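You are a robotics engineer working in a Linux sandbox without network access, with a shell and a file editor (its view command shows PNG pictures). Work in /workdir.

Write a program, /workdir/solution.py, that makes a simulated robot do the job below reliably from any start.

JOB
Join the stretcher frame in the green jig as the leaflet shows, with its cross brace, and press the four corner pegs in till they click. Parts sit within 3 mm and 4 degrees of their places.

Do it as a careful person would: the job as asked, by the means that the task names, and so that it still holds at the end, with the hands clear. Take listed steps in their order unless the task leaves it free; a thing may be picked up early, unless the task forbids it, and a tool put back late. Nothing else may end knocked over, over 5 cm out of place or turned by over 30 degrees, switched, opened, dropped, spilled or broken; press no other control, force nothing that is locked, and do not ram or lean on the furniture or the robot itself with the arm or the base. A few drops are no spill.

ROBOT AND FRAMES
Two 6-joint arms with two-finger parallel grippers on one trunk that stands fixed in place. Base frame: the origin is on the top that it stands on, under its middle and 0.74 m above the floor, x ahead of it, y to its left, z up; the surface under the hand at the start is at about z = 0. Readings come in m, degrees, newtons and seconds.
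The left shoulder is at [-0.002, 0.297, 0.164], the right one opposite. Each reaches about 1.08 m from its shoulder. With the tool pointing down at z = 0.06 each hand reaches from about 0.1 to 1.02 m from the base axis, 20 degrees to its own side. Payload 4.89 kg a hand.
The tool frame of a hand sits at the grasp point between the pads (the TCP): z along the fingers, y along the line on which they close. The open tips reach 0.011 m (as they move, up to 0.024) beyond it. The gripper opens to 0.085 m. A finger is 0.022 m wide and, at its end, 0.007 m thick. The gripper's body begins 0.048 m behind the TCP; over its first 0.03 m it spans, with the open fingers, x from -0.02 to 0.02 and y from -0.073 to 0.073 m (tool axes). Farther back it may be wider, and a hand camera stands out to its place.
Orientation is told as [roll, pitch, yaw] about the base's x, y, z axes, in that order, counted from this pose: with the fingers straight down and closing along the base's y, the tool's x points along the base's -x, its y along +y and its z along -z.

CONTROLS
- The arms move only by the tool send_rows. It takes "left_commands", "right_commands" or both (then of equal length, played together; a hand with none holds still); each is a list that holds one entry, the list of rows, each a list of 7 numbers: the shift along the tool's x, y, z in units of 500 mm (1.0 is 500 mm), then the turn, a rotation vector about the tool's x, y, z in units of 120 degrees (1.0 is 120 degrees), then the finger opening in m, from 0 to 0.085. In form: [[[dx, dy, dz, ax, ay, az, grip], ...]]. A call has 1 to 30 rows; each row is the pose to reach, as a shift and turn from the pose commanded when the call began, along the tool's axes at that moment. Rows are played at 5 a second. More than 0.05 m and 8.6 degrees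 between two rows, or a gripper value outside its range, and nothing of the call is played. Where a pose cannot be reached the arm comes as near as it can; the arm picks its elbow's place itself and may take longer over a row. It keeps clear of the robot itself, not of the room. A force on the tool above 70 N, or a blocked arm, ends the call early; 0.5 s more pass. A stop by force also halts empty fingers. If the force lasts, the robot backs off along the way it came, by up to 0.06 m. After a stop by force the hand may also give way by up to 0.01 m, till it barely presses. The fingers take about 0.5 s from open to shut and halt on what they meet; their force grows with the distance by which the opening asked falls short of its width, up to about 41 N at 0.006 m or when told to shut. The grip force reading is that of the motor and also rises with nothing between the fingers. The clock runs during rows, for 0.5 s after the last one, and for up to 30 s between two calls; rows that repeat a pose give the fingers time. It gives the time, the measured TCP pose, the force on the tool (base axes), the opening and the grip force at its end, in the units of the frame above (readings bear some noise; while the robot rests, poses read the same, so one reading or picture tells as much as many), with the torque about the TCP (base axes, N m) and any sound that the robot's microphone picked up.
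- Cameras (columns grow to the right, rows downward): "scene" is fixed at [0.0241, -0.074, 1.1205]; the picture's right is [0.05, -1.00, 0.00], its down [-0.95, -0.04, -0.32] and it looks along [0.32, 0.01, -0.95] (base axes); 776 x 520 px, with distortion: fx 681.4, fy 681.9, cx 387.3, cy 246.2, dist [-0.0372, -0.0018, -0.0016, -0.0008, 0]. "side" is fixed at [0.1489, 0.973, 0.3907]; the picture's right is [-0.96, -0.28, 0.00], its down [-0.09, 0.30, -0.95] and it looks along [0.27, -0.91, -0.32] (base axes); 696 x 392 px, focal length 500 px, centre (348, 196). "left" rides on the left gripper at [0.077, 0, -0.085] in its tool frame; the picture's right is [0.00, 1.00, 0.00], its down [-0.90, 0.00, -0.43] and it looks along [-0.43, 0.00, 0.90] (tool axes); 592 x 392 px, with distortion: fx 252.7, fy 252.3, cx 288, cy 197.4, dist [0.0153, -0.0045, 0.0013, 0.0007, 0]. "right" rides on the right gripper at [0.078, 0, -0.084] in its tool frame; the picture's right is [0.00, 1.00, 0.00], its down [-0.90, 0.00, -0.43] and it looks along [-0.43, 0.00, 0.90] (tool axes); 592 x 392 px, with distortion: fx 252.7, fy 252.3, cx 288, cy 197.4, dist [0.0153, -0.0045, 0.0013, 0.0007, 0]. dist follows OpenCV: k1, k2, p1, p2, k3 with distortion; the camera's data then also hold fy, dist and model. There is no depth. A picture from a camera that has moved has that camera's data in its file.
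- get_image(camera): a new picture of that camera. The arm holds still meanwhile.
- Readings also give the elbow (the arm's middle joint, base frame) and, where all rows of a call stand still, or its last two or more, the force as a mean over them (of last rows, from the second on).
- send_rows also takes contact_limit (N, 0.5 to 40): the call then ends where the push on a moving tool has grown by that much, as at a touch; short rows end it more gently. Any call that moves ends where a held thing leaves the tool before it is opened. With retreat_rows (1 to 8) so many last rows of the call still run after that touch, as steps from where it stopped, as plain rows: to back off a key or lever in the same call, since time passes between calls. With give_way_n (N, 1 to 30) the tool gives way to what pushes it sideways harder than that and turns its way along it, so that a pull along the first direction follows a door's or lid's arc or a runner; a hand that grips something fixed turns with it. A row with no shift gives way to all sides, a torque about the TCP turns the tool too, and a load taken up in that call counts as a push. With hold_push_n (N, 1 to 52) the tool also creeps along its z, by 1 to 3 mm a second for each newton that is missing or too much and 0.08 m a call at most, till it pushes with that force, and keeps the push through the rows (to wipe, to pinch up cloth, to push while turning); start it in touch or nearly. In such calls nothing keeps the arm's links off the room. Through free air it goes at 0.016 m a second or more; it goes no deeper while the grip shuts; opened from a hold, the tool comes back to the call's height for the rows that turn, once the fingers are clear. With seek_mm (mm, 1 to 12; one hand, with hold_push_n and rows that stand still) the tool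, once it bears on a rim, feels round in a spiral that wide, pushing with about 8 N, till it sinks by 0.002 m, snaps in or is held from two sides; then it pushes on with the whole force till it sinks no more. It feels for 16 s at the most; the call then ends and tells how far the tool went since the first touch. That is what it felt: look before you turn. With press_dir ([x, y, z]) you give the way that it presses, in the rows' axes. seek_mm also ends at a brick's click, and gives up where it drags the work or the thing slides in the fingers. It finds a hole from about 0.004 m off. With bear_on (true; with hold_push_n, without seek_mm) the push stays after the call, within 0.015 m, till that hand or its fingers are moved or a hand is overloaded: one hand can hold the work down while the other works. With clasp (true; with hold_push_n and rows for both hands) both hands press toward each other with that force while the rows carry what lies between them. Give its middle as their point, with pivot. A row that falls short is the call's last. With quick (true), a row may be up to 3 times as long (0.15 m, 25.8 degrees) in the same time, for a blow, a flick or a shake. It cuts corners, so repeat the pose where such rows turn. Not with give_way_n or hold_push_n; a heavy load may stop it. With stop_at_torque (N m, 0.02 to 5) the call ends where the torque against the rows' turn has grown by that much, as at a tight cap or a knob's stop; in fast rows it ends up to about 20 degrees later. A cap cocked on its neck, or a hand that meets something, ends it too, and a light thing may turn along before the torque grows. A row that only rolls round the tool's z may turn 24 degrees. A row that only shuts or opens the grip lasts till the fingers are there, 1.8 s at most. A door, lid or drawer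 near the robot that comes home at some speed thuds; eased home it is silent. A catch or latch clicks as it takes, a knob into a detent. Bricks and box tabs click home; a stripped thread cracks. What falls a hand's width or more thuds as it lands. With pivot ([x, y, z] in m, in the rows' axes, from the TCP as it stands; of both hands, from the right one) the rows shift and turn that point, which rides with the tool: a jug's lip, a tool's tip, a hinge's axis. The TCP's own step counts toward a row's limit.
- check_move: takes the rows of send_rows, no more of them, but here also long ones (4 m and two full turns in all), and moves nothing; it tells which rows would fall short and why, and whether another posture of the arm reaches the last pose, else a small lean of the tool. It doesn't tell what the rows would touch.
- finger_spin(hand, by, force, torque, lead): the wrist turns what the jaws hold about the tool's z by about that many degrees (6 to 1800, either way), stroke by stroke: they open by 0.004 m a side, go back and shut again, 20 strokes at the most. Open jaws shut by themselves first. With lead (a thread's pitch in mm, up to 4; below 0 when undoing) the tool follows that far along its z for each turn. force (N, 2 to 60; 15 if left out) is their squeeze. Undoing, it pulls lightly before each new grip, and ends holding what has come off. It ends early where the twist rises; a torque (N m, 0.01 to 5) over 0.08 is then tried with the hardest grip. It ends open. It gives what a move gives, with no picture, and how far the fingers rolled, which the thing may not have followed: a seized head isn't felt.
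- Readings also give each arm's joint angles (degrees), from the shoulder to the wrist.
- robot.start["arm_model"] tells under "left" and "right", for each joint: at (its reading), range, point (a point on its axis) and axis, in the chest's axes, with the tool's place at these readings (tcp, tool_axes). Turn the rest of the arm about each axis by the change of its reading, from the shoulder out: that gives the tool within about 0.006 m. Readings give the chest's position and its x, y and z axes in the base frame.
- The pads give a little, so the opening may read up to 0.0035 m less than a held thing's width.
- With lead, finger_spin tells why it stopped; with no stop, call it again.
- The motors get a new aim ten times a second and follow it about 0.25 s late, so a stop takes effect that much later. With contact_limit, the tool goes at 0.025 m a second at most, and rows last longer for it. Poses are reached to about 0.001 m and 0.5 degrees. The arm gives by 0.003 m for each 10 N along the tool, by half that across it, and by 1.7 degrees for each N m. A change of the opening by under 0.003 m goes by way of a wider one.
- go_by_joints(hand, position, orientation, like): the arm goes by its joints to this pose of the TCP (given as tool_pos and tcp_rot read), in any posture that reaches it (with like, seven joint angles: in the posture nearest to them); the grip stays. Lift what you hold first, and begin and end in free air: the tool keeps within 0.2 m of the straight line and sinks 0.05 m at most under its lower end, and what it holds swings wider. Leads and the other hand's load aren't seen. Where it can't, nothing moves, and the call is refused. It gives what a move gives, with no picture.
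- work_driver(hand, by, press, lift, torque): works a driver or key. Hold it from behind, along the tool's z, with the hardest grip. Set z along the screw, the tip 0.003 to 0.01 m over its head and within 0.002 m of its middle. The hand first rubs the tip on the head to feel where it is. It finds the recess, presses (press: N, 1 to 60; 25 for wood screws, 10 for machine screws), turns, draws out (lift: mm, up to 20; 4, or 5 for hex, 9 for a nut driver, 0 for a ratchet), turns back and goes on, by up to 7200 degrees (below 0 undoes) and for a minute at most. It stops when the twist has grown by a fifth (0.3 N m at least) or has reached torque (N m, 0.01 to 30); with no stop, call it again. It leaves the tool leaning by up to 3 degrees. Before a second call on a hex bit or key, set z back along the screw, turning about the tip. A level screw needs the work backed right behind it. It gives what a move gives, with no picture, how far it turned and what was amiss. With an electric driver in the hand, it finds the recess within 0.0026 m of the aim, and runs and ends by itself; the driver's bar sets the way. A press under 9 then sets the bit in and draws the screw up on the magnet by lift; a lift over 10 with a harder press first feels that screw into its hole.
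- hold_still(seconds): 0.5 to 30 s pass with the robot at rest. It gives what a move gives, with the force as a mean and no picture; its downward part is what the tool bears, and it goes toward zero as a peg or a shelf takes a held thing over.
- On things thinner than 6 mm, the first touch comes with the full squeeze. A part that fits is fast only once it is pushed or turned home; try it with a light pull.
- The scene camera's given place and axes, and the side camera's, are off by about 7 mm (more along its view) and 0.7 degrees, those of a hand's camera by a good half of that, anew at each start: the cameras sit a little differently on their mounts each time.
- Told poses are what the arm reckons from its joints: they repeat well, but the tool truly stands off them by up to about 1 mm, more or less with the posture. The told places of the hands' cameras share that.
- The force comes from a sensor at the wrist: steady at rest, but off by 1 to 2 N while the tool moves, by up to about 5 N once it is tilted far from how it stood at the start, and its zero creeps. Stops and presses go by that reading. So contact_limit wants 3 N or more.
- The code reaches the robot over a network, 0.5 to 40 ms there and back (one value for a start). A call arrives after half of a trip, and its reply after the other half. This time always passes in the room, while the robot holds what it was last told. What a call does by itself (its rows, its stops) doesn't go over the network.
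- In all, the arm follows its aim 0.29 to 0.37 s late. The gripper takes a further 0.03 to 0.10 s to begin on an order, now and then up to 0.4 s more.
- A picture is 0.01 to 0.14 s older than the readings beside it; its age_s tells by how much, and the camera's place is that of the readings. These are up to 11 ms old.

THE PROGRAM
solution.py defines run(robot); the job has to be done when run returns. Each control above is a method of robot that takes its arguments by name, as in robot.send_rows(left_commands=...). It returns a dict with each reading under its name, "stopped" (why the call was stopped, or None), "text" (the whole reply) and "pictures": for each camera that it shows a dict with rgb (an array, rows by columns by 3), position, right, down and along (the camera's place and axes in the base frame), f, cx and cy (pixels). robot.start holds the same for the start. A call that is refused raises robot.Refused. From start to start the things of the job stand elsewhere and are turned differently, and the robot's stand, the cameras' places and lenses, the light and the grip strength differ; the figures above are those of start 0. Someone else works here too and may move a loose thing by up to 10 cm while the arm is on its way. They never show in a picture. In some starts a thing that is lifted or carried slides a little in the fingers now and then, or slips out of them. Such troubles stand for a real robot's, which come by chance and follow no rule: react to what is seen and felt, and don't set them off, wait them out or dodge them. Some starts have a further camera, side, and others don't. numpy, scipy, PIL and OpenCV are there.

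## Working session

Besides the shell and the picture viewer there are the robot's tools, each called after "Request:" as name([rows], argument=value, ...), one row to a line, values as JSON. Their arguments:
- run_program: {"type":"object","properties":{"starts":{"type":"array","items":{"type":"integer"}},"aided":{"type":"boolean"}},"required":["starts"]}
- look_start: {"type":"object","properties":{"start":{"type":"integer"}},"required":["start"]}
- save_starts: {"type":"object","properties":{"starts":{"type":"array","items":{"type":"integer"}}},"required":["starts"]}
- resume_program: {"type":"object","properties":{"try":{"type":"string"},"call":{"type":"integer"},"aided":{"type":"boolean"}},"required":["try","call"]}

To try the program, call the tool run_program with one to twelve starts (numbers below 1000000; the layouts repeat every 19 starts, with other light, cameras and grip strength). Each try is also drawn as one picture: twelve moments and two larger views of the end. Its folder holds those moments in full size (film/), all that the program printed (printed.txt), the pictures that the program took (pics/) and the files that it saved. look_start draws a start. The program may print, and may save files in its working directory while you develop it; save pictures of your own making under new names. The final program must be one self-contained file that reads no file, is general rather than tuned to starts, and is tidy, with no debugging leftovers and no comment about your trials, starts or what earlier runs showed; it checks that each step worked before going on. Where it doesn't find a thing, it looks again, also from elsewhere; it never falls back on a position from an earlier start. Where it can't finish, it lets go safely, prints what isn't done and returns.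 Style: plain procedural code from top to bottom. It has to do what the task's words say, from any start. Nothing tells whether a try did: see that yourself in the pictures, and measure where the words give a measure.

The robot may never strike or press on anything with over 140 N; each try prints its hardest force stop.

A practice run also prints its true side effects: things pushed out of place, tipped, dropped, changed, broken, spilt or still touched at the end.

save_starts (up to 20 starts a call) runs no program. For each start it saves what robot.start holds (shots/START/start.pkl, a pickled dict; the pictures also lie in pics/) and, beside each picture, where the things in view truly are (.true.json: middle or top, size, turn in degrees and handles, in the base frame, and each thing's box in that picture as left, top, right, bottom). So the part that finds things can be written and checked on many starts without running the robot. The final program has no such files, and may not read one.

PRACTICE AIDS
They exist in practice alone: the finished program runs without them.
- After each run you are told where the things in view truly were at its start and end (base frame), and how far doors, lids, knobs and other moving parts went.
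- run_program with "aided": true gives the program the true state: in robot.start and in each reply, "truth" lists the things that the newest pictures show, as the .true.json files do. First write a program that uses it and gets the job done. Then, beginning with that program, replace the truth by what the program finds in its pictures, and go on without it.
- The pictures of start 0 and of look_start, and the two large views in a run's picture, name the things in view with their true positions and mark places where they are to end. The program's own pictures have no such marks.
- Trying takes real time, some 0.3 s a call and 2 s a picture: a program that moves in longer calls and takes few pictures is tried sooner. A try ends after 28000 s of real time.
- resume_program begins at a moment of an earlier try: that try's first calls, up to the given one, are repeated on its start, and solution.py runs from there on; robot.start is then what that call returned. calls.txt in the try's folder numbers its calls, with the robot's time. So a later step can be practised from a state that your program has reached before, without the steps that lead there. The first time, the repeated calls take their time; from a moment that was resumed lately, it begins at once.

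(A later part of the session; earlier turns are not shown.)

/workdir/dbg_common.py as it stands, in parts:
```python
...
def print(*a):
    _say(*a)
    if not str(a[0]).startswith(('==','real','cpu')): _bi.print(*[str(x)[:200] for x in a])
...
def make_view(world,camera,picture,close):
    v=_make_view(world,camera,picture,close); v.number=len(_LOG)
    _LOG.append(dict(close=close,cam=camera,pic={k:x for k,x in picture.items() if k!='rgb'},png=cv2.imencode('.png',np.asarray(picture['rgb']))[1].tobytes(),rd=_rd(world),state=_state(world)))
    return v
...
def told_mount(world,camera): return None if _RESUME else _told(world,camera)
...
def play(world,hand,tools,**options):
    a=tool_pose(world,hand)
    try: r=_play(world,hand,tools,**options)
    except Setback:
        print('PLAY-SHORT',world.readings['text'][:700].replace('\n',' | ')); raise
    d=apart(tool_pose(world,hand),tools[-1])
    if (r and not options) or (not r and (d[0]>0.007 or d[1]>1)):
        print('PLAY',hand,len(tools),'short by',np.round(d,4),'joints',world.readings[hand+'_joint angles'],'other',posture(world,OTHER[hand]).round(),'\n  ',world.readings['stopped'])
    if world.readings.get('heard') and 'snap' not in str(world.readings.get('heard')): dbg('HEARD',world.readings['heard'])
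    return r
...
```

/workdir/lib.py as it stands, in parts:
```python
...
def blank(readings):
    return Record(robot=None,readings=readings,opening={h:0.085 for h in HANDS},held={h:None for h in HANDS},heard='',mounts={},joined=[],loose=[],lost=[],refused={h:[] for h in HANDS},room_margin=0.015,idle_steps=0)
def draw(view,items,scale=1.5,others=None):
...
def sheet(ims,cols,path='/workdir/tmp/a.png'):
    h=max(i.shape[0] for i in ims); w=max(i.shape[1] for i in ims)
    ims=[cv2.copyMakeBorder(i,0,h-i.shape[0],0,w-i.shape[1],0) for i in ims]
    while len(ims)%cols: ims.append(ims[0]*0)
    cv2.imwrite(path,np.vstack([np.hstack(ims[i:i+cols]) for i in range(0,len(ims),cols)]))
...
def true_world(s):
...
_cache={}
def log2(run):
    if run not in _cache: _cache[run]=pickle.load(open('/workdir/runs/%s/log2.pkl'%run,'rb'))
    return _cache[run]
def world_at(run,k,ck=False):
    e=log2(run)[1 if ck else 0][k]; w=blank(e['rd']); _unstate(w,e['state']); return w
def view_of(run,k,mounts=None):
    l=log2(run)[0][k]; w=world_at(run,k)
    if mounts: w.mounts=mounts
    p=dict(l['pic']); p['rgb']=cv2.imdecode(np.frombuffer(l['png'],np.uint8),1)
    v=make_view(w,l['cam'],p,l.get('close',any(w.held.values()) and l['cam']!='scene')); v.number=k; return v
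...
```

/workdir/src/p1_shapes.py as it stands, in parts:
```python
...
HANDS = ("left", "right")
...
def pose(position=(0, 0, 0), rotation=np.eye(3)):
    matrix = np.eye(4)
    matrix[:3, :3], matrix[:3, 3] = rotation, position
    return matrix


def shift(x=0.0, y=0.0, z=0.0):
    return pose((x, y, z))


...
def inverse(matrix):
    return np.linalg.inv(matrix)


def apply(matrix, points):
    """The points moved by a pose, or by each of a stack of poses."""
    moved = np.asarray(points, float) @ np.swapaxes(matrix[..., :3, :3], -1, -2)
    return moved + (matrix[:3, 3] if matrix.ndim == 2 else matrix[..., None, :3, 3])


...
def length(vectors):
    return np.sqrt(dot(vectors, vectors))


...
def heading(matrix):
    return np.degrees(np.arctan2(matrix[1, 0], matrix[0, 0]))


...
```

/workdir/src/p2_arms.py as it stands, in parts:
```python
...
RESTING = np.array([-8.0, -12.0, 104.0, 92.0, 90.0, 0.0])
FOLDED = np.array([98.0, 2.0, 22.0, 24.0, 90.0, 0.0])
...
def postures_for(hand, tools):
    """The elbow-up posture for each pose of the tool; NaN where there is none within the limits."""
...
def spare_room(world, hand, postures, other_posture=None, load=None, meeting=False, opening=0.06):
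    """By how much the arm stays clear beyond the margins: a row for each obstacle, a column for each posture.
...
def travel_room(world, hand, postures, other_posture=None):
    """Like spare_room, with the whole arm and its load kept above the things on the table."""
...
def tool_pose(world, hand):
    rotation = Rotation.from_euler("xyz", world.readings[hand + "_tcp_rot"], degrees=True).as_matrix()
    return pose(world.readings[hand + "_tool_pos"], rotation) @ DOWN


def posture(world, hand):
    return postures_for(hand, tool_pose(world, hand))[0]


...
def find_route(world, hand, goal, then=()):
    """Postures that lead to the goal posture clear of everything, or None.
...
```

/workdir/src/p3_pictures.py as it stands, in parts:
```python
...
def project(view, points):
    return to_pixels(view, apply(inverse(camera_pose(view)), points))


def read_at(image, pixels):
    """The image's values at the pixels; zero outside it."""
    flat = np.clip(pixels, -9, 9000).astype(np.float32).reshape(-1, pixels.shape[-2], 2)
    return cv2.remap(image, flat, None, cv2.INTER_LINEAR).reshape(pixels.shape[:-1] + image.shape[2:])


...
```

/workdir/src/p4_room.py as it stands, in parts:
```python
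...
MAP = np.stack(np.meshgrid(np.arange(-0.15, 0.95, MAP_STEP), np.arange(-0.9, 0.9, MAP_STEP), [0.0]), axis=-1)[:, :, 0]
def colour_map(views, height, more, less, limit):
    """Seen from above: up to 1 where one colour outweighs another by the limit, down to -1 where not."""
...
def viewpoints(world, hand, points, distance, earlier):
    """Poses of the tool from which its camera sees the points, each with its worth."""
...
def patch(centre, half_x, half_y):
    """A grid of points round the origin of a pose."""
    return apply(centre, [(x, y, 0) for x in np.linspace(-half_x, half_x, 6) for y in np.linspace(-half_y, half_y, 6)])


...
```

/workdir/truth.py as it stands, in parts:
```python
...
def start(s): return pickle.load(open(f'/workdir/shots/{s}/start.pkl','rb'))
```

Request:
run_program(starts=[71,118,148,157,136,130,151,139,154,129,158,107])

```text
start 71: the program ran to its end; ended at 944 s after 568 calls; force stops 0; side effects: none; picture: runs/037_start71/film.png
truly, at the start (base frame, m): stretcher jig middle [0.309, 0.098, 0.028], turned -90.0 degrees; long stretcher bar middle [0.309, 0.3, 0.023], turned 0.0 degrees; short stretcher bar middle [0.259, -0.14, 0.023], turned -165.0 degrees; long stretcher bar middle [0.317, 0.376, 0.023], turned 167.0 degrees; short stretcher bar middle [0.121, -0.088, 0.009], turned -88.0 degrees; cross brace middle [0.25, 0.49, 0.023], turned 17.0 degrees; corner peg middle [0.334, -0.347, 0.014], turned -98.0 degrees; corner peg middle [0.294, -0.223, 0.028], turned 151.0 degrees; corner peg middle [0.439, -0.276, 0.028], turned 125.0 degrees; corner peg middle [0.358, -0.211, 0.028], turned -36.0 degrees; stretcher leaflet middle [0.585, 0.094, 0.133], turned -91.0 degrees; stretcher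 work board middle [0.309, 0.098, 0.016], turned -90.0 degrees
truly, at the end (base frame, m): stretcher jig middle [0.309, 0.098, 0.028], turned -90.0 degrees; long stretcher bar middle [0.223, 0.098, 0.043], turned 90.0 degrees; short stretcher bar middle [0.309, 0.209, 0.043], turned -180.0 degrees; long stretcher bar middle [0.394, 0.098, 0.043], turned -90.0 degrees; short stretcher bar middle [0.309, -0.013, 0.043], turned 0.0 degrees; cross brace middle [0.309, 0.098, 0.043], turned 0.0 degrees; corner peg middle [0.394, 0.209, 0.049], turned -42.0 degrees; corner peg middle [0.395, -0.013, 0.05], turned 174.0 degrees; corner peg middle [0.223, 0.209, 0.05], turned 179.0 degrees; corner peg middle [0.223, -0.013, 0.05], turned -3.0 degrees; stretcher leaflet middle [0.585, 0.094, 0.133], turned -91.0 degrees; stretcher work board middle [0.309, 0.098, 0.016], turned -90.0 degrees
The frame is joined, and its four pegs are pressed home.

start 118: the program ran to its end; ended at 978 s after 597 calls; force stops 0; side effects: none; picture: runs/037_start118/film.png
truly, at the start (base frame, m): stretcher jig middle [0.309, 0.098, 0.028], turned -90.0 degrees; long stretcher bar middle [0.309, 0.3, 0.023], turned 0.0 degrees; short stretcher bar middle [0.309, -0.104, 0.023], turned 0.0 degrees; long stretcher bar middle [0.309, 0.368, 0.023], turned 0.0 degrees; short stretcher bar middle [0.352, -0.163, 0.023], turned -177.0 degrees; cross brace middle [0.378, 0.495, 0.023], turned 18.0 degrees; corner peg middle [0.492, -0.203, 0.014], turned 20.0 degrees; corner peg middle [0.187, -0.311, 0.014], turned -62.0 degrees; corner peg middle [0.444, -0.336, 0.014], turned -178.0 degrees; corner peg middle [0.134, -0.281, 0.014], turned 16.0 degrees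; stretcher leaflet middle [0.577, 0.098, 0.133], turned -90.0 degrees; stretcher work board middle [0.309, 0.098, 0.016], turned -90.0 degrees
truly, at the end (base frame, m): stretcher jig middle [0.309, 0.098, 0.028], turned -90.0 degrees; long stretcher bar middle [0.394, 0.098, 0.043], turned -90.0 degrees; short stretcher bar middle [0.309, -0.013, 0.043], turned 0.0 degrees; long stretcher bar middle [0.223, 0.098, 0.043], turned 90.0 degrees; short stretcher bar middle [0.308, 0.21, 0.043], turned 180.0 degrees; cross brace middle [0.309, 0.098, 0.043], turned 0.0 degrees; corner peg middle [0.224, -0.013, 0.05], turned 59.0 degrees; corner peg middle [0.395, -0.013, 0.05], turned -33.0 degrees; corner peg middle [0.223, 0.21, 0.05], turned -113.0 degrees; corner peg middle [0.394, 0.209, 0.05], turned 109.0 degrees; stretcher leaflet middle [0.577, 0.098, 0.133], turned -90.0 degrees; stretcher work board middle [0.309, 0.098, 0.016], turned -90.0 degrees
Setback: the right hand was stopped: stopped in row 4 (right hand): the force on the tool changed by as much as was asked; the commanded pose now lies on the row's line, as far along as the tool got.
The frame is joined, and its four pegs are pressed home.

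start 148: the program ran to its end; ended at 987 s after 591 calls; force stops 0; side effects: none; picture: runs/037_start148/film.png
truly, at the start (base frame, m): stretcher jig middle [0.324, 0.11, 0.028], turned 88.0 degrees; long stretcher bar middle [0.309, 0.3, 0.023], turned 0.0 degrees; short stretcher bar middle [0.309, -0.104, 0.023], turned 0.0 degrees; long stretcher bar middle [0.386, 0.353, 0.023], turned -3.0 degrees; short stretcher bar middle [0.303, -0.205, 0.023], turned -8.0 degrees; cross brace middle [0.249, 0.551, 0.009], turned -168.0 degrees; corner peg middle [0.136, -0.196, 0.014], turned 89.0 degrees; corner peg middle [0.232, -0.35, 0.014], turned -71.0 degrees; corner peg middle [0.351, -0.311, 0.014], turned -149.0 degrees; corner peg middle [0.166, -0.023, 0.028], turned 71.0 degrees; stretcher leaflet middle [0.577, 0.098, 0.133], turned -90.0 degrees; stretcher work board middle [0.309, 0.098, 0.016], turned -90.0 degrees
truly, at the end (base frame, m): stretcher jig middle [0.324, 0.11, 0.028], turned 88.0 degrees; long stretcher bar middle [0.238, 0.113, 0.043], turned 88.0 degrees; short stretcher bar middle [0.321, -0.001, 0.043], turned -1.0 degrees; long stretcher bar middle [0.409, 0.108, 0.043], turned -92.0 degrees; short stretcher bar middle [0.327, 0.221, 0.043], turned -1.0 degrees; cross brace middle [0.324, 0.11, 0.043], turned -1.0 degrees; corner peg middle [0.412, 0.219, 0.05], turned 145.0 degrees; corner peg middle [0.241, 0.224, 0.049], turned -18.0 degrees; corner peg middle [0.406, -0.003, 0.05], turned -44.0 degrees; corner peg middle [0.235, 0.002, 0.05], turned 86.0 degrees; stretcher leaflet middle [0.577, 0.098, 0.133], turned -90.0 degrees; stretcher work board middle [0.309, 0.098, 0.016], turned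 -90.0 degrees
The frame is joined, and its four pegs are pressed home.

start 157: the program crashed; ended at 146 s after 72 calls; force stops 0; side effects: none; picture: runs/037_start157/film.png
truly, at the start (base frame, m): stretcher jig middle [0.293, 0.002, 0.028], turned 179.0 degrees; long stretcher bar middle [0.359, 0.25, 0.023], turned 0.0 degrees; short stretcher bar middle [0.359, -0.154, 0.023], turned 0.0 degrees; long stretcher bar middle [0.256, 0.322, 0.023], turned -176.0 degrees; short stretcher bar middle [0.491, -0.382, 0.009], turned -176.0 degrees; cross brace middle [0.401, 0.457, 0.021], turned -52.0 degrees; corner peg middle [0.229, -0.403, 0.014], turned 83.0 degrees; corner peg middle [0.198, -0.148, 0.014], turned 76.0 degrees; corner peg middle [0.139, -0.309, 0.008], turned 27.0 degrees; corner peg middle [0.512, -0.31, 0.028], turned -42.0 degrees; stretcher work board middle [0.359, 0.048, 0.016], turned -90.0 degrees; stretcher leaflet middle [0.631, 0.029, 0.133], turned -90.0 degrees
truly, at the end (base frame, m): stretcher jig middle [0.293, 0.002, 0.028], turned 179.0 degrees; long stretcher bar middle [0.359, 0.25, 0.023], turned 0.0 degrees; short stretcher bar middle [0.359, -0.154, 0.023], turned 0.0 degrees; long stretcher bar middle [0.256, 0.322, 0.023], turned -176.0 degrees; short stretcher bar middle [0.491, -0.382, 0.009], turned -176.0 degrees; cross brace middle [0.401, 0.457, 0.021], turned -52.0 degrees; corner peg middle [0.229, -0.403, 0.014], turned 83.0 degrees; corner peg middle [0.198, -0.148, 0.014], turned 76.0 degrees; corner peg middle [0.139, -0.309, 0.008], turned 27.0 degrees; corner peg middle [0.512, -0.31, 0.028], turned -42.0 degrees; stretcher work board middle [0.359, 0.048, 0.016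], turned -90.0 degrees; stretcher leaflet middle [0.631, 0.029, 0.133], turned -90.0 degrees
Setback: no camera gets a view of that place.
Setback: no camera gets a view of that place.
Setback: no camera gets a view of that place.
Setback: no camera gets a view of that place.
Setback: no camera gets a view of that place.
Setback: no camera gets a view of that place.
Setback: no camera gets a view of that place.
Setback: no camera gets a view of that place.
Setback: no camera gets a view of that place.
Setback: no camera gets a view of that place.
Setback: no camera gets a view of that place.
Setback: no camera gets a view of that place.
Setback: no camera gets a view of that place.
Setback: no camera gets a view of that place.
Setback: no camera gets a view of that place.
Setback: no camera gets a view of that place.
Setback: no camera gets a view of that place.
Setback: no camera gets a view of that place.
Setback: no camera gets a view of that place.
Setback: no camera gets a view of that place.
Setback: no camera gets a view of that place.
Setback: no camera gets a view of that place.
Setback: no camera gets a view of that place.
Setback: no camera gets a view of that place.
Setback: no camera gets a view of that place.
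Setback: no camera gets a view of that place.
Setback: no camera gets a view of that place.
Setback: no camera gets a view of that place.
Setback: no camera gets a view of that place.
Traceback (most recent call last):
  File "solution.py", line 2116, in run
    try: _run(_Timed(robot))
         ~~~~^^^^^^^^^^^^^^^
  File "solution.py", line 2006, in run
    checkpoint(world)  # dbg(
    ~~~~~~~~~~^^^^^^^
  File "solution.py", line 2075, in checkpoint
    if len(_CK)>_MAXSTALL and len(_CK[-_MAXSTALL]['state']['joined'])>=len(world.joined): raise RuntimeError('stalled')
                                                                                          ^^^^^^^^^^^^^^^^^^^^^^^^^^^^^
RuntimeError: stalled

start 136: the program ran to its end; ended at 1041 s after 616 calls; force stops 0; side effects: none; picture: runs/037_start136/film.png
truly, at the start (base frame, m): stretcher jig middle [0.359, 0.098, 0.028], turned -90.0 degrees; long stretcher bar middle [0.35, 0.524, 0.009], turned 176.0 degrees; short stretcher bar middle [0.392, -0.157, 0.023], turned 8.0 degrees; long stretcher bar middle [0.359, 0.368, 0.023], turned 0.0 degrees; short stretcher bar middle [0.194, -0.319, 0.009], turned -15.0 degrees; cross brace middle [0.283, 0.455, 0.023], turned -169.0 degrees; corner peg middle [0.545, -0.241, 0.014], turned 42.0 degrees; corner peg middle [0.459, -0.079, 0.028], turned -155.0 degrees; corner peg middle [0.342, -0.347, 0.008], turned -60.0 degrees; corner peg middle [0.436, -0.24, 0.028], turned -108.0 degrees; stretcher leaflet middle [0.634, 0.133, 0.133], turned -90.0 degrees; stretcher work board middle [0.359, 0.098, 0.016], turned -90.0 degrees
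truly, at the end (base frame, m): stretcher jig middle [0.359, 0.098, 0.028], turned -90.0 degrees; long stretcher bar middle [0.273, 0.098, 0.043], turned 90.0 degrees; short stretcher bar middle [0.359, -0.012, 0.043], turned 0.0 degrees; long stretcher bar middle [0.444, 0.098, 0.043], turned 90.0 degrees; short stretcher bar middle [0.358, 0.21, 0.043], turned 0.0 degrees; cross brace middle [0.359, 0.099, 0.043], turned -180.0 degrees; corner peg middle [0.445, -0.013, 0.05], turned 73.0 degrees; corner peg middle [0.274, -0.013, 0.05], turned -126.0 degrees; corner peg middle [0.273, 0.209, 0.05], turned -92.0 degrees; corner peg middle [0.444, 0.209, 0.049], turned 142.0 degrees; stretcher leaflet middle [0.634, 0.133, 0.133], turned -90.0 degrees; stretcher work board middle [0.359, 0.098, 0.016], turned -90.0 degrees
Setback: the left hand was stopped: stopped in row 4 (left hand): the force on the tool changed by as much as was asked; the commanded pose now lies on the row's line, as far along as the tool got.
Setback: the fingers did not get the peg.
The frame is joined, and its four pegs are pressed home.

start 130: the program ran to its end; ended at 925 s after 570 calls; force stops 0; side effects: none; picture: runs/037_start130/film.png
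truly, at the start (base frame, m): stretcher jig middle [0.265, 0.087, 0.028], turned -173.0 degrees; long stretcher bar middle [0.286, 0.276, 0.023], turned 177.0 degrees; short stretcher bar middle [0.361, -0.102, 0.023], turned 3.0 degrees; long stretcher bar middle [0.39, 0.39, 0.023], turned 13.0 degrees; short stretcher bar middle [0.307, -0.345, 0.009], turned -176.0 degrees; cross brace middle [0.315, 0.517, 0.009], turned 179.0 degrees; corner peg middle [0.135, -0.254, 0.014], turned 150.0 degrees; corner peg middle [0.244, -0.168, 0.028], turned 21.0 degrees; corner peg middle [0.305, -0.169, 0.028], turned -105.0 degrees; corner peg middle [0.483, -0.201, 0.014], turned 114.0 degrees; stretcher leaflet middle [0.586, 0.116, 0.133], turned -90.0 degrees; stretcher work board middle [0.309, 0.098, 0.016], turned -90.0 degrees
truly, at the end (base frame, m): stretcher jig middle [0.265, 0.087, 0.028], turned -173.0 degrees; long stretcher bar middle [0.275, 0.002, 0.043], turned 7.0 degrees; short stretcher bar middle [0.375, 0.101, 0.043], turned 97.0 degrees; long stretcher bar middle [0.254, 0.172, 0.043], turned 7.0 degrees; short stretcher bar middle [0.154, 0.073, 0.043], turned 97.0 degrees; cross brace middle [0.264, 0.087, 0.043], turned -83.0 degrees; corner peg middle [0.144, 0.157, 0.05], turned -177.0 degrees; corner peg middle [0.386, 0.016, 0.05], turned 40.0 degrees; corner peg middle [0.364, 0.186, 0.05], turned -78.0 degrees; corner peg middle [0.165, -0.012, 0.05], turned 160.0 degrees; stretcher leaflet middle [0.586, 0.116, 0.133], turned -90.0 degrees; stretcher work board middle [0.309, 0.098, 0.016], turned -90.0 degrees
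The frame is joined, and its four pegs are pressed home.

start 151: the program ran to its end; ended at 893 s after 542 calls; force stops 0; side effects: none; picture: runs/037_start151/film.png
truly, at the start (base frame, m): stretcher jig middle [0.268, 0.094, 0.028], turned -2.0 degrees; long stretcher bar middle [0.309, 0.3, 0.023], turned 0.0 degrees; short stretcher bar middle [0.309, -0.104, 0.023], turned 0.0 degrees; long stretcher bar middle [0.309, 0.368, 0.023], turned 0.0 degrees; short stretcher bar middle [0.309, -0.172, 0.023], turned 0.0 degrees; cross brace middle [0.372, 0.526, 0.011], turned 4.0 degrees; corner peg middle [0.36, -0.337, 0.014], turned -19.0 degrees; corner peg middle [0.486, -0.228, 0.014], turned 79.0 degrees; corner peg middle [0.171, -0.16, 0.028], turned 34.0 degrees; corner peg middle [0.478, -0.161, 0.014], turned -30.0 degrees; stretcher leaflet middle [0.577, 0.098, 0.133], turned -90.0 degrees; stretcher work board middle [0.309, 0.098, 0.016], turned -90.0 degrees
truly, at the end (base frame, m): stretcher jig middle [0.268, 0.094, 0.028], turned -2.0 degrees; long stretcher bar middle [0.265, 0.008, 0.043], turned -2.0 degrees; short stretcher bar middle [0.157, 0.097, 0.043], turned 88.0 degrees; long stretcher bar middle [0.271, 0.179, 0.043], turned 178.0 degrees; short stretcher bar middle [0.379, 0.09, 0.043], turned -92.0 degrees; cross brace middle [0.268, 0.094, 0.043], turned 88.0 degrees; corner peg middle [0.16, 0.182, 0.05], turned -179.0 degrees; corner peg middle [0.154, 0.012, 0.05], turned 120.0 degrees; corner peg middle [0.382, 0.176, 0.05], turned 81.0 degrees; corner peg middle [0.376, 0.005, 0.05], turned -59.0 degrees; stretcher leaflet middle [0.577, 0.098, 0.133], turned -90.0 degrees; stretcher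 work board middle [0.309, 0.098, 0.016], turned -90.0 degrees
The frame is joined, and its four pegs are pressed home.

start 139: the program ran to its end; ended at 1144 s after 681 calls; force stops 0; side effects: none; picture: runs/037_start139/film.png
truly, at the start (base frame, m): stretcher jig middle [0.33, 0.11, 0.028], turned 93.0 degrees; long stretcher bar middle [0.309, 0.3, 0.023], turned 0.0 degrees; short stretcher bar middle [0.219, -0.116, 0.023], turned -2.0 degrees; long stretcher bar middle [0.309, 0.368, 0.023], turned 0.0 degrees; short stretcher bar middle [0.476, -0.318, 0.009], turned -124.0 degrees; cross brace middle [0.332, 0.508, 0.021], turned 60.0 degrees; corner peg middle [0.136, -0.012, 0.014], turned 163.0 degrees; corner peg middle [0.318, -0.208, 0.028], turned -114.0 degrees; corner peg middle [0.141, -0.067, 0.014], turned 158.0 degrees; corner peg middle [0.184, -0.262, 0.028], turned -24.0 degrees; stretcher leaflet middle [0.577, 0.098, 0.133], turned -90.0 degrees; stretcher work board middle [0.309, 0.098, 0.016], turned -90.0 degrees
truly, at the end (base frame, m): stretcher jig middle [0.33, 0.11, 0.028], turned 93.0 degrees; long stretcher bar middle [0.245, 0.105, 0.043], turned -87.0 degrees; short stretcher bar middle [0.324, 0.221, 0.043], turned 4.0 degrees; long stretcher bar middle [0.415, 0.116, 0.043], turned 93.0 degrees; short stretcher bar middle [0.336, -0.001, 0.043], turned 4.0 degrees; cross brace middle [0.33, 0.11, 0.043], turned 3.0 degrees; corner peg middle [0.251, -0.006, 0.05], turned 56.0 degrees; corner peg middle [0.422, 0.005, 0.05], turned -98.0 degrees; corner peg middle [0.409, 0.226, 0.05], turned -33.0 degrees; corner peg middle [0.238, 0.216, 0.049], turned -25.0 degrees; stretcher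 leaflet middle [0.577, 0.098, 0.133], turned -90.0 degrees; stretcher work board middle [0.309, 0.098, 0.016], turned -90.0 degrees
PLAY right 5 short by [0.001 0.1  ] joints [63.2, 39.8, 0.0, 71.4, 111.4, 90.0, 63.5] other [ -8. -12. 104.  92.  90.  -0.] 
   stopped in row 7 (right hand): the held thing left the tool; the commanded pose is now the measured one
Setback: the right hand was stopped: stopped in row 7 (right hand): the held thing left the tool; the commanded pose is now the measured one.
The long bar has left the fingers.
PLAY left 5 short by [0.0006 0.1   ] joints [-3.0, -26.0, 0.0, 143.0, 102.1, 90.9, -2.9] other [ -8. -12. 104.  92.  90.  -0.] 
   stopped in row 7 (left hand): the held thing left the tool; the commanded pose is now the measured one
Setback: the left hand was stopped: stopped in row 7 (left hand): the held thing left the tool; the commanded pose is now the measured one.
The long bar has left the fingers.
PLAY left 5 short by [0.0011 0.1414] joints [-16.3, -22.0, 0.0, 144.1, 121.8, 90.1, 163.4] other [ -8. -12. 104.  92.  90.  -0.] 
   stopped in row 7 (left hand): the held thing left the tool; the commanded pose is now the measured one
Setback: the left hand was stopped: stopped in row 7 (left hand): the held thing left the tool; the commanded pose is now the measured one.
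The long bar has left the fingers.
Setback: the right hand was stopped: stopped in row 6 (right hand): the force on the tool changed by as much as was asked; the commanded pose now lies on the row's line, as far along as the tool got.
The frame is joined, and its four pegs are pressed home.

start 154: the program ran to its end; ended at 1007 s after 620 calls; force stops 0; side effects: none; picture: runs/037_start154/film.png
truly, at the start (base frame, m): stretcher jig middle [0.359, 0.048, 0.028], turned -90.0 degrees; long stretcher bar middle [0.359, 0.25, 0.023], turned 0.0 degrees; short stretcher bar middle [0.359, -0.154, 0.023], turned 0.0 degrees; long stretcher bar middle [0.359, 0.318, 0.023], turned 0.0 degrees; short stretcher bar middle [0.503, -0.326, 0.023], turned -84.0 degrees; cross brace middle [0.283, 0.414, 0.023], turned 157.0 degrees; corner peg middle [0.177, -0.015, 0.014], turned -9.0 degrees; corner peg middle [0.208, -0.116, 0.028], turned 153.0 degrees; corner peg middle [0.221, -0.388, 0.014], turned 173.0 degrees; corner peg middle [0.344, -0.364, 0.014], turned -36.0 degrees; stretcher leaflet middle [0.632, 0.062, 0.133], turned -89.0 degrees; stretcher work board middle [0.359, 0.048, 0.016], turned -90.0 degrees
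truly, at the end (base frame, m): stretcher jig middle [0.359, 0.048, 0.028], turned -90.0 degrees; long stretcher bar middle [0.273, 0.048, 0.043], turned -90.0 degrees; short stretcher bar middle [0.359, -0.063, 0.043], turned 0.0 degrees; long stretcher bar middle [0.444, 0.048, 0.043], turned -90.0 degrees; short stretcher bar middle [0.359, 0.159, 0.043], turned -180.0 degrees; cross brace middle [0.359, 0.048, 0.043], turned 0.0 degrees; corner peg middle [0.444, -0.063, 0.05], turned -30.0 degrees; corner peg middle [0.273, -0.063, 0.05], turned 164.0 degrees; corner peg middle [0.274, 0.159, 0.049], turned -81.0 degrees; corner peg middle [0.444, 0.159, 0.049], turned 40.0 degrees; stretcher leaflet middle [0.632, 0.062, 0.133], turned -89.0 degrees
PLAY left 12 short by [ 0.0652 30.312 ] joints [27.8, -9.9, 0.0, 135.5, 125.1, 90.1, -31.8] other [ -8. -12. 104.  92.  90.   0.] 
   stopped in row 10 (left hand): the held thing left the tool; the commanded pose is now the measured one
Setback: the left arm was stopped: stopped in row 10 (left hand): the held thing left the tool; the commanded pose is now the measured one.
The long bar has left the fingers.
PLAY right 15 short by [ 0.1454 28.3397] joints [38.0, 18.8, 0.0, 102.6, 119.7, 89.6, 9.7] other [ -8. -12. 104.  92.  90.  -0.] 
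   stopped in row 13 (right hand): the held thing left the tool; the commanded pose is now the measured one
Setback: the right arm was stopped: stopped in row 13 (right hand): the held thing left the tool; the commanded pose is now the measured one.
The short bar has left the fingers.
The frame is joined, and its four pegs are pressed home.

start 129: the program ran to its end; ended at 987 s after 582 calls; force stops 0; side effects: none; picture: runs/037_start129/film.png
truly, at the start (base frame, m): stretcher jig middle [0.324, 0.11, 0.028], turned 88.0 degrees; long stretcher bar middle [0.309, 0.3, 0.023], turned 0.0 degrees; short stretcher bar middle [0.309, -0.104, 0.023], turned 0.0 degrees; long stretcher bar middle [0.386, 0.353, 0.023], turned -3.0 degrees; short stretcher bar middle [0.303, -0.205, 0.023], turned -8.0 degrees; cross brace middle [0.249, 0.551, 0.009], turned -168.0 degrees; corner peg middle [0.136, -0.196, 0.014], turned 89.0 degrees; corner peg middle [0.232, -0.35, 0.014], turned -71.0 degrees; corner peg middle [0.351, -0.311, 0.014], turned -149.0 degrees; corner peg middle [0.166, -0.023, 0.028], turned 71.0 degrees
truly, at the end (base frame, m): stretcher jig middle [0.324, 0.11, 0.028], turned 88.0 degrees; long stretcher bar middle [0.238, 0.113, 0.043], turned 88.0 degrees; short stretcher bar middle [0.321, -0.001, 0.043], turned -2.0 degrees; long stretcher bar middle [0.409, 0.108, 0.043], turned -92.0 degrees; short stretcher bar middle [0.327, 0.221, 0.043], turned -2.0 degrees; cross brace middle [0.324, 0.11, 0.043], turned -2.0 degrees; corner peg middle [0.235, 0.002, 0.05], turned 119.0 degrees; corner peg middle [0.412, 0.219, 0.049], turned -27.0 degrees; corner peg middle [0.241, 0.224, 0.05], turned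 -28.0 degrees; corner peg middle [0.406, -0.003, 0.05], turned 55.0 degrees; stretcher leaflet middle [0.577, 0.098, 0.133], turned -90.0 degrees; stretcher work board middle [0.309, 0.098, 0.016], turned -90.0 degrees
The frame is joined, and its four pegs are pressed home.

start 158: the program ran to its end; ended at 951 s after 566 calls; force stops 0; side effects: none; picture: runs/037_start158/film.png
truly, at the start (base frame, m): stretcher jig middle [0.33, 0.11, 0.028], turned 94.0 degrees; long stretcher bar middle [0.309, 0.3, 0.023], turned 0.0 degrees; short stretcher bar middle [0.219, -0.116, 0.023], turned -2.0 degrees; long stretcher bar middle [0.309, 0.368, 0.023], turned 0.0 degrees; short stretcher bar middle [0.476, -0.318, 0.009], turned -124.0 degrees; cross brace middle [0.332, 0.508, 0.021], turned 60.0 degrees; corner peg middle [0.136, -0.012, 0.014], turned 163.0 degrees; corner peg middle [0.318, -0.208, 0.028], turned -114.0 degrees; corner peg middle [0.141, -0.067, 0.014], turned 158.0 degrees; corner peg middle [0.184, -0.262, 0.028], turned -24.0 degrees; stretcher leaflet middle [0.577, 0.098, 0.133], turned -90.0 degrees; stretcher work board middle [0.309, 0.098, 0.016], turned -90.0 degrees
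truly, at the end (base frame, m): stretcher jig middle [0.33, 0.11, 0.028], turned 93.0 degrees; long stretcher bar middle [0.244, 0.105, 0.043], turned 93.0 degrees; short stretcher bar middle [0.324, 0.221, 0.043], turned 3.0 degrees; long stretcher bar middle [0.415, 0.115, 0.043], turned 93.0 degrees; short stretcher bar middle [0.337, -0.001, 0.043], turned -177.0 degrees; cross brace middle [0.33, 0.11, 0.043], turned 3.0 degrees; corner peg middle [0.251, -0.006, 0.05], turned 52.0 degrees; corner peg middle [0.422, 0.004, 0.05], turned -93.0 degrees; corner peg middle [0.409, 0.226, 0.05], turned -32.0 degrees; corner peg middle [0.238, 0.216, 0.05], turned -22.0 degrees; stretcher leaflet middle [0.577, 0.098, 0.133], turned -90.0 degrees; stretcher work board middle [0.309, 0.098, 0.016], turned -90.0 degrees
Setback: the left hand was stopped: stopped in row 4 (left hand): the force on the tool changed by as much as was asked; the commanded pose now lies on the row's line, as far along as the tool got.
The frame is joined, and its four pegs are pressed home.

start 107: the program ran to its end; ended at 948 s after 586 calls; force stops 0; side effects: none; picture: runs/037_start107/film.png
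truly, at the start (base frame, m): stretcher jig middle [0.355, -0.068, 0.028], turned -90.0 degrees; long stretcher bar middle [0.359, 0.15, 0.023], turned 0.0 degrees; short stretcher bar middle [0.285, -0.286, 0.023], turned 4.0 degrees; long stretcher bar middle [0.359, 0.218, 0.023], turned 0.0 degrees; short stretcher bar middle [0.518, -0.472, 0.016], turned 69.0 degrees; cross brace middle [0.323, 0.311, 0.023], turned -162.0 degrees; corner peg middle [0.276, -0.355, 0.028], turned 120.0 degrees; corner peg middle [0.406, -0.371, 0.028], turned -83.0 degrees; corner peg middle [0.144, -0.128, 0.014], turned 172.0 degrees; corner peg middle [0.327, -0.475, 0.014], turned -130.0 degrees; stretcher work board middle [0.359, -0.052, 0.016], turned -90.0 degrees; stretcher leaflet middle [0.627, -0.052, 0.133], turned -90.0 degrees
truly, at the end (base frame, m): stretcher jig middle [0.355, -0.068, 0.028], turned -90.0 degrees; long stretcher bar middle [0.269, -0.069, 0.043], turned -89.0 degrees; short stretcher bar middle [0.354, 0.043, 0.043], turned 0.0 degrees; long stretcher bar middle [0.441, -0.067, 0.043], turned -89.0 degrees; short stretcher bar middle [0.356, -0.179, 0.043], turned -179.0 degrees; cross brace middle [0.355, -0.068, 0.043], turned -179.0 degrees; corner peg middle [0.268, 0.042, 0.05], turned 140.0 degrees; corner peg middle [0.442, -0.178, 0.05], turned -52.0 degrees; corner peg middle [0.44, 0.044, 0.05], turned -59.0 degrees; corner peg middle [0.27, -0.18, 0.05], turned -54.0 degrees; stretcher leaflet middle [0.627, -0.052, 0.133], turned -90.0 degrees; stretcher work board middle [0.359, -0.052, 0.016], turned -90.0 degrees
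The frame is joined, and its four pegs are pressed home.
```

```bash
cd /workdir; ls runs | tail -14; head -30 runs/037_start157/dbg.txt; cat > tmp/s64.py <<'E'
import sys; sys.path.insert(0,'/workdir')
from lib import *
import glob
for d in sorted(glob.glob('/workdir/runs/037_*')):
    run=d.split('/')[-1]; s=int(run.split('start')[1]); L=log2(run)[0]
    T=true_world(s%19)
    e=lambda a,b:((a-b)*1000).round()
    for k in (1,min(len(L)-1,20)):
        w=world_at(run,k)
        print(run,k,L[k]['cam'],'jig',e(w.jig.pose[:2,3],T.jig.pose[:2,3]),'board',e(w.board.pose[:2,3],T.board.pose[:2,3]),round(heading(w.board.pose),1),'leaf',e(w.leaflet.pose[:3,3],T.leaflet.pose[:3,3]),'walls',e(np.array([w.right_wall,w.far_wall]),np.array([T.right_wall,T.far_wall])))
E
python tmp/s64.py
```

```text
032_start88
033_start71
037_start107
037_start118
037_start129
037_start130
037_start136
037_start139
037_start148
037_start151
037_start154
037_start157
037_start158
037_start71
== checkpoint 0 t 0.0 cpu 0 pics 0 joined 0 loose 0 {}
== checkpoint 1 t 98.7 cpu 4 pics 10 joined 0 loose 0 {}
Setback: no camera gets a view of that place.
   [99] 
== checkpoint 2 t 98.7 cpu 4 pics 10 joined 0 loose 0 {}
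Setback: no camera gets a view of that place.
   [101] 
== checkpoint 3 t 101.1 cpu 4 pics 10 joined 0 loose 0 {}
Setback: no camera gets a view of that place.
   [103] 
== checkpoint 4 t 102.7 cpu 4 pics 10 joined 0 loose 0 {}
Setback: no camera gets a view of that place.
   [104] 
== checkpoint 5 t 104.4 cpu 4 pics 10 joined 0 loose 0 {}
Setback: no camera gets a view of that place.
   [106] 
== checkpoint 6 t 106.1 cpu 5 pics 10 joined 0 loose 0 {}
Setback: no camera gets a view of that place.
   [108] 
== checkpoint 7 t 107.7 cpu 5 pics 10 joined 0 loose 0 {}
Setback: no camera gets a view of that place.
   [110] 
== checkpoint 8 t 109.5 cpu 5 pics 10 joined 0 loose 0 {}
Setback: no camera gets a view of that place.
   [111] 
== checkpoint 9 t 111.1 cpu 5 pics 10 joined 0 loose 0 {}
Setback: no camera gets a view of that place.
   [113] 
== checkpoint 10 t 112.8 cpu 5 pics 10 joined 0 loose 0 {}
Setback: no camera gets a view of that place.
037_start107 1 left jig [10.  3.] board [14. -1.] -0.2 leaf [ 9.  3. 14.] walls [ 4. 26.]
037_start107 20 left jig [0. 0.] board [ 0. -0.] -0.1 leaf [-0. -1.  1.] walls [4. 1.]
037_start118 1 left jig [-9.  2.] board [-7.  3.] -0.1 leaf [-8.  1. -1.] walls [9. 1.]
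037_start118 20 right jig [0. 0.] board [0. 0.] 0.1 leaf [ -1.   0. -11.] walls [4. 6.]
037_start129 1 left jig [  1. -20.] board [  5. -20.] 0.7 leaf [  7. -19.  -4.] walls [-21.  11.]
037_start129 20 right jig [-0.  0.] board [ 0. -0.] 0.0 leaf [-0. -1.  1.] walls [4. 1.]
037_start130 1 left jig [10.  3.] board [11.  5.] -0.3 leaf [13.  2. -2.] walls [14. 11.]
037_start130 20 right jig [ 1. -0.] board [ 1. -1.] 0.1 leaf [-1.  1.  2.] walls [9. 6.]
037_start136 1 left jig [ 1. 22.] board [ 3. 26.] 0.2 leaf [ 4. 24. -6.] walls [29.  6.]
037_start136 20 left jig [-0. -0.] board [-0. -1.] -0.0 leaf [-0.  2. -2.] walls [4. 6.]
037_start139 1 left jig [-5. -5.] board [-4.  3.] -0.6 leaf [  4.  -3. -15.] walls [ 9. -9.]
037_start139 20 left jig [-1. -1.] board [-1. -1.] -0.2 leaf [-1. -2. -0.] walls [4. 1.]
037_start148 1 left jig [-9. 10.] board [-6.  8.] 0.5 leaf [-6.  9. -1.] walls [14. -4.]
037_start148 20 right jig [ 0. -0.] board [ 0. -1.] 0.0 leaf [-0. -0. -0.] walls [9. 1.]
037_start151 1 left jig [ 7. 11.] board [8. 9.] -0.8 leaf [6. 9. 8.] walls [ 9. 11.]
037_start151 20 right jig [ 0. -0.] board [ 0. -1.] -0.0 leaf [ 1. -1. -0.] walls [4. 1.]
037_start154 1 left jig [-24.  12.] board [-19.  15.] 0.3 leaf [-20.  14.  -4.] walls [ 19. -24.]
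037_start154 20 left jig [-0. -0.] board [-0. -1.] -0.0 leaf [-3. -2.  2.] walls [-1.  1.]
037_start157 1 left jig [7. 3.] board [3. 3.] 0.1 leaf [3. 4. 2.] walls [9. 6.]
037_start157 9 scene jig [-0. -0.] board [3. 3.] 0.1 leaf [3. 4. 2.] walls [9. 6.]
037_start158 1 left jig [ 5. 10.] board [11.  5.] 0.4 leaf [7. 9. 9.] walls [ 9. 16.]
037_start158 20 right jig [-0. -0.] board [ 0. -1.] 0.0 leaf [-0. -0.  1.] walls [9. 1.]
037_start71 1 left jig [16. -8.] board [ 19. -11.] 0.2 leaf [16. -4. 11.] walls [-6. 26.]
037_start71 20 right jig [-0. -0.] board [-0. -1.] -0.0 leaf [-0.  1.  1.] walls [4. 6.]
```

```bash
cd /workdir; cat > tmp/s65.py <<'E'
import sys; sys.path.insert(0,'/workdir')
from lib import *
import lib
lib.robot_agrees=lambda *a:True
run='037_start157'
w=world_at(run,1,True)
for h in HANDS:
    p=posture(w,h); print(h,p.round(1),tool_pose(w,h)[:3,3],(travel_room(w,h,p)[:,0]*1000).round(1), w.readings[h+'_joint angles'])
print(w.room_margin,w.right_wall,w.far_wall,w.leaflet.pose[:3,3])
pts=patch(w.board.pose @ shift(0.02,0.38),0.2,0.2)
opts=[(v,h,t) for h in HANDS for e in (0,.07,.15) for v,t in viewpoints(w,h,pts,0.3+e,[])]
print(len(opts))
for v,h,t in sorted(opts,key=lambda o:-o[0])[:60:4]:
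    P=postures_for(h,t)
    print(h,round(v,2),P.round(),[round(spare_room(w,h,P,a).min()*1000) for a in (None,RESTING,FOLDED)],find_route(w,h,P[0]) is not None)
for h in HANDS: print(h,'rest',find_route(w,h,RESTING) is not None,'folded',find_route(w,h,FOLDED) is not None)
E
python tmp/s65.py; tail -12 runs/037_start157/calls.txt | cut -c1-200; grep -c DISAG runs/037_start157/dbg.txt
```

```text
left [ -7.8 -11.8 103.9  92.   90.2  -0.1] [0.4789 0.3431 0.3239] [ 770.5 -679.   179.9  144.4   81.8  249.   102.3  151.4  325.4  208.5   43.8] [-7.8, -11.8, 0.0, 103.9, 92.0, 90.2, -0.1]
right [ 69.3  -8.2 122.2 125.7 117.8  66.3] [ 0.1955 -0.002   0.2358] [  34.7 -374.7  374.3   29.1   81.8  199.9   82.6  151.4  167.6  135.3   43.8] [69.3, -8.2, 0.0, 122.2, 125.7, 117.8, 66.3]
0.015000000000000003 -0.5829999999999997 -0.13999999999999999 [ 0.5276  0.027  -0.0085]
0
left rest True folded True
right rest True folded False
61 128.1 s hold_still
62 129.7 s hold_still
63 131.3 s hold_still
64 133.0 s hold_still
65 134.7 s hold_still
66 136.4 s hold_still
67 138.0 s hold_still
68 139.7 s hold_still
69 141.4 s hold_still
70 143.1 s hold_still
71 144.7 s hold_still
72 146.4 s hold_still
0
```

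```bash
cd /workdir; cat > tmp/s66.py <<'E'
import sys; sys.path.insert(0,'/workdir')
from lib import *
run='037_start157'
w=world_at(run,1,True)
V=[view_of(run,k,w.mounts) for k in (0,9)]
wood=colour_map(V,0.005,0,2,0.48)
m=((wood.T[::-1,::-1]+1)*127).astype(np.uint8); m=cv2.resize(np.dstack([m]*3),None,fx=2,fy=2)
sheet([draw(v,[w.board,w.jig,w.leaflet],0.9) for v in V]+[m],2)
print(w.board.pose,w.leaflet.pose)
for p in [(0.3,-0.45,0),(0.3,0.55,0),(0.6,-0.3,0),(0.6,0.4,0),(0.05,0,0),(0.4,0.2,0.014),(0.55,0,0.05)]:
    c=read_at(V[0].rgb,project(V[0],np.array([p])))[0]; print(p,c,np.log((c[0]+10)/(c[2]+10)))
E
python tmp/s66.py
```

```text
[[ 1.      0.0003  0.      0.3594]
 [-0.0003  1.      0.      0.0474]
 [ 0.      0.      1.      0.014 ]
 [ 0.      0.      0.      1.    ]] [[ 0.8601 -0.0326  0.5091  0.5276]
 [ 0.0374  0.9993  0.0008  0.027 ]
 [-0.5088  0.0184  0.8607 -0.0085]
 [ 0.      0.      0.      1.    ]]
(0.3, -0.45, 0) [83.7565 84.0852 82.7051] 0.0112771485
(0.3, 0.55, 0) [88.9891 90.6404 90.4297] -0.014448451
(0.6, -0.3, 0) [213.6766 184.1323 130.5409] 0.46470314
(0.6, 0.4, 0) [221.8134 189.7493 135.183 ] 0.4679374
(0.05, 0, 0) [110.2951  95.5278  69.384 ] 0.41565123
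(0.4, 0.2, 0.014) [155.5329 153.5006 144.8778] 0.06653315
(0.55, 0, 0.05) [219.9083 219.4865 210.0297] 0.043917935
```

View /workdir/tmp/a.png

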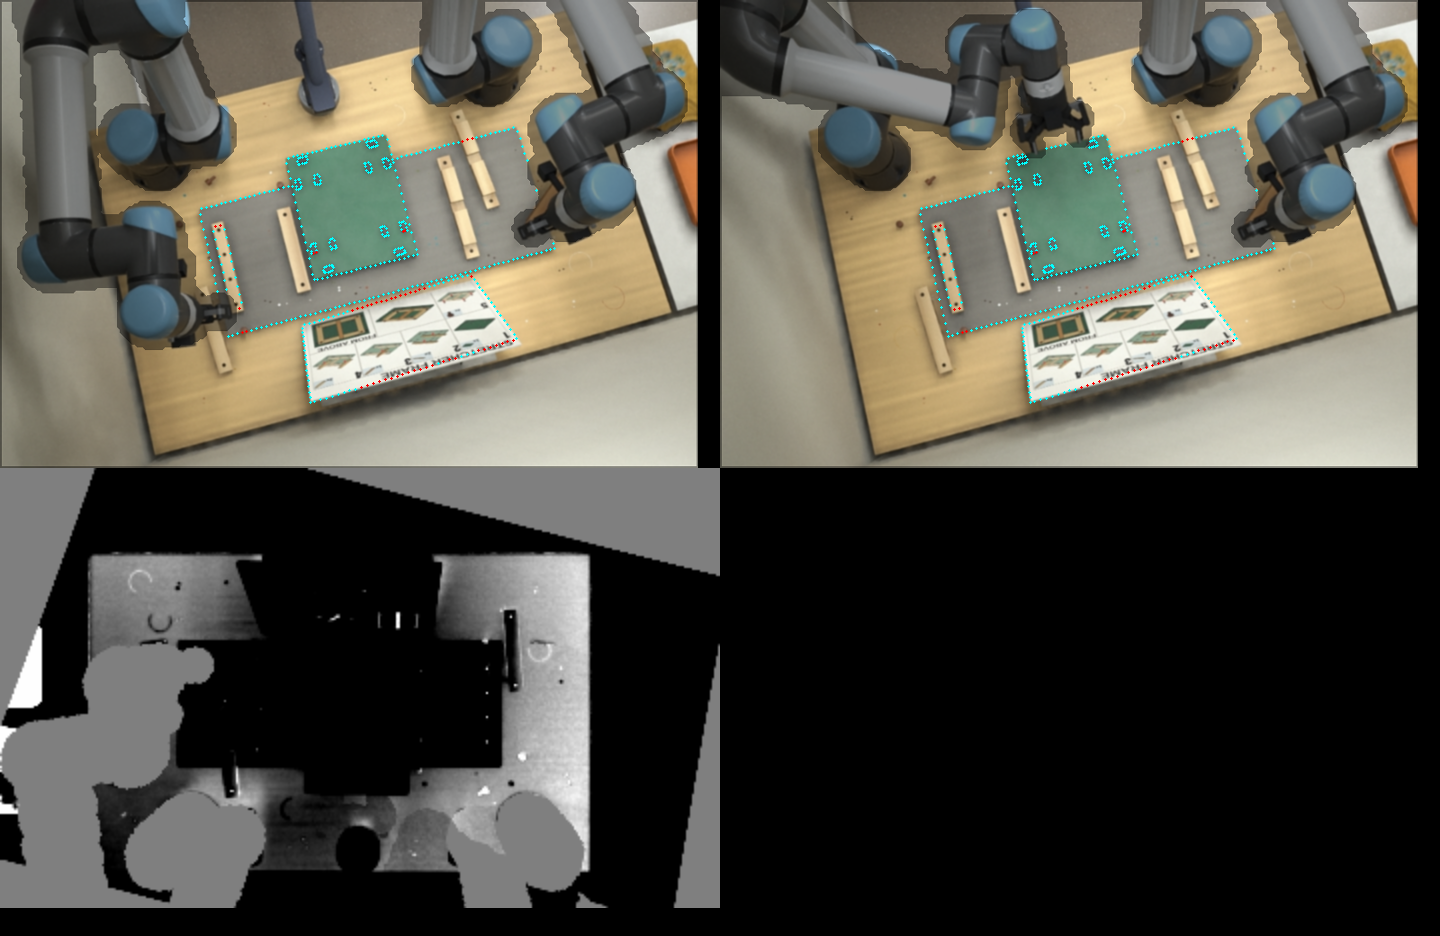

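```bash
cd /workdir; cat > tmp/s67.py <<'E'
import sys; sys.path.insert(0,'/workdir')
from lib import *
import os,glob
TW={s:true_world(s) for s in range(19)}
cases=[]
for s in sorted(int(s) for s in os.listdir('shots')):
    st=TR.start(s); w=blank(st); w.robot=Record(start=st)
    w.mounts={c:told_mount(w,c) for c in (*HANDS,'scene')}
    cases.append((s,make_view(w,'scene',st['pictures']['scene'],False)))
seen={s for s,_ in cases}
for d in sorted(glob.glob('/workdir/runs/0[23]*_start*')):
    run=d.split('/')[-1]; s=int(run.split('start')[1])
    if s in seen or not os.path.exists(d+'/log2.pkl'): continue
    try:
        L=log2(run)[0]
        if L[0]['cam']!='scene' or L[0]['rd']['t']>30: continue
        cases.append((s,view_of(run,0))); seen.add(s)
    except Exception as e: pass
    _cache.clear()
import pickle
pickle.dump(cases,open('/workdir/tmp/scene_cases.pkl','wb'))
rows=[]
for s,v in cases:
    T=TW[s%19]; px=project(v,MAP+(0,0,0.005)); c=np.log(read_at(v.rgb,px)+10); ok=read_at(v.free,px)>0.9
    rb=c[...,0]-c[...,2]; gr=c[...,1]-c[...,0]
    b=np.abs(apply(inverse(T.board.pose),MAP)); j=np.abs(apply(inverse(T.jig.pose),MAP)); x,y=MAP[...,0],MAP[...,1]
    onb=(b[...,0]<0.13)&(b[...,1]<0.38)&~((j[...,0]<0.18)&(j[...,1]<0.15))
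    jig=(j[...,0]<0.12)&(j[...,1]<0.1)
    wood=(x>0.2)&(x<T.far_wall-0.03)&(y>T.right_wall+0.03)&(b[...,1]>0.43)&(b[...,1]<0.6)
    far=(x>T.far_wall+0.03)&(b[...,1]>0.33)&(b[...,1]<0.55); right=(y<T.right_wall-0.03)&(b[...,0]<0.3)
    near=length(MAP-T.jig.pose[:3,3])<0.5
    m=lambda a,k:np.median(a[k&ok]) if (k&ok).any() else np.nan
    rows.append([s,m(rb,onb),m(rb,wood),m(rb,far),m(rb,right),np.percentile(rb[near&ok],85),m(gr,jig),m(gr,onb),m(gr,wood)])
R=np.array(rows); print(len(R))
print('board wood far right p85 | gr jig board wood')
for q in (0,5,50,95,100): print(q,np.nanpercentile(R[:,1:],q,axis=0).round(2))
D=R[:,5:6]-R[:,1:5]
print('p85 minus board, wood, far, right')
for q in (0,5,50,95,100): print(q,np.nanpercentile(D,q,axis=0).round(2))
E
python tmp/s67.py
```

```text
Traceback (most recent call last):
  File "/workdir/tmp/s67.py", line 19, in <module>
    _cache.clear()
    ^^^^^^
NameError: name '_cache' is not defined
```

```bash
cd /workdir; sed -i 's/^    _cache.clear()/    lib._cache.clear()/; s/^import os,glob/import os,glob,lib/' tmp/s67.py; python tmp/s67.py
```

```text
117
board wood far right p85 | gr jig board wood
0 [ 0.08  0.48  0.1   0.15  0.47  0.15 -0.2  -0.33]
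5 [ 0.14  0.57  0.16  0.18  0.54  0.18 -0.16 -0.28]
50 [ 0.25  0.68  0.27  0.3   0.66  0.25 -0.11 -0.24]
95 [ 0.34  0.77  0.36  0.39  0.73  0.31 -0.05 -0.18]
100 [ 0.38  0.8   0.4   0.43  0.77  0.34 -0.02 -0.14]
p85 minus board, wood, far, right
0 [ 0.32 -0.07  0.29  0.24]
5 [ 0.37 -0.05  0.35  0.31]
50 [ 0.41 -0.02  0.38  0.35]
95 [ 0.43 -0.01  0.43  0.41]
100 [ 0.43 -0.01  0.43  0.45]
```

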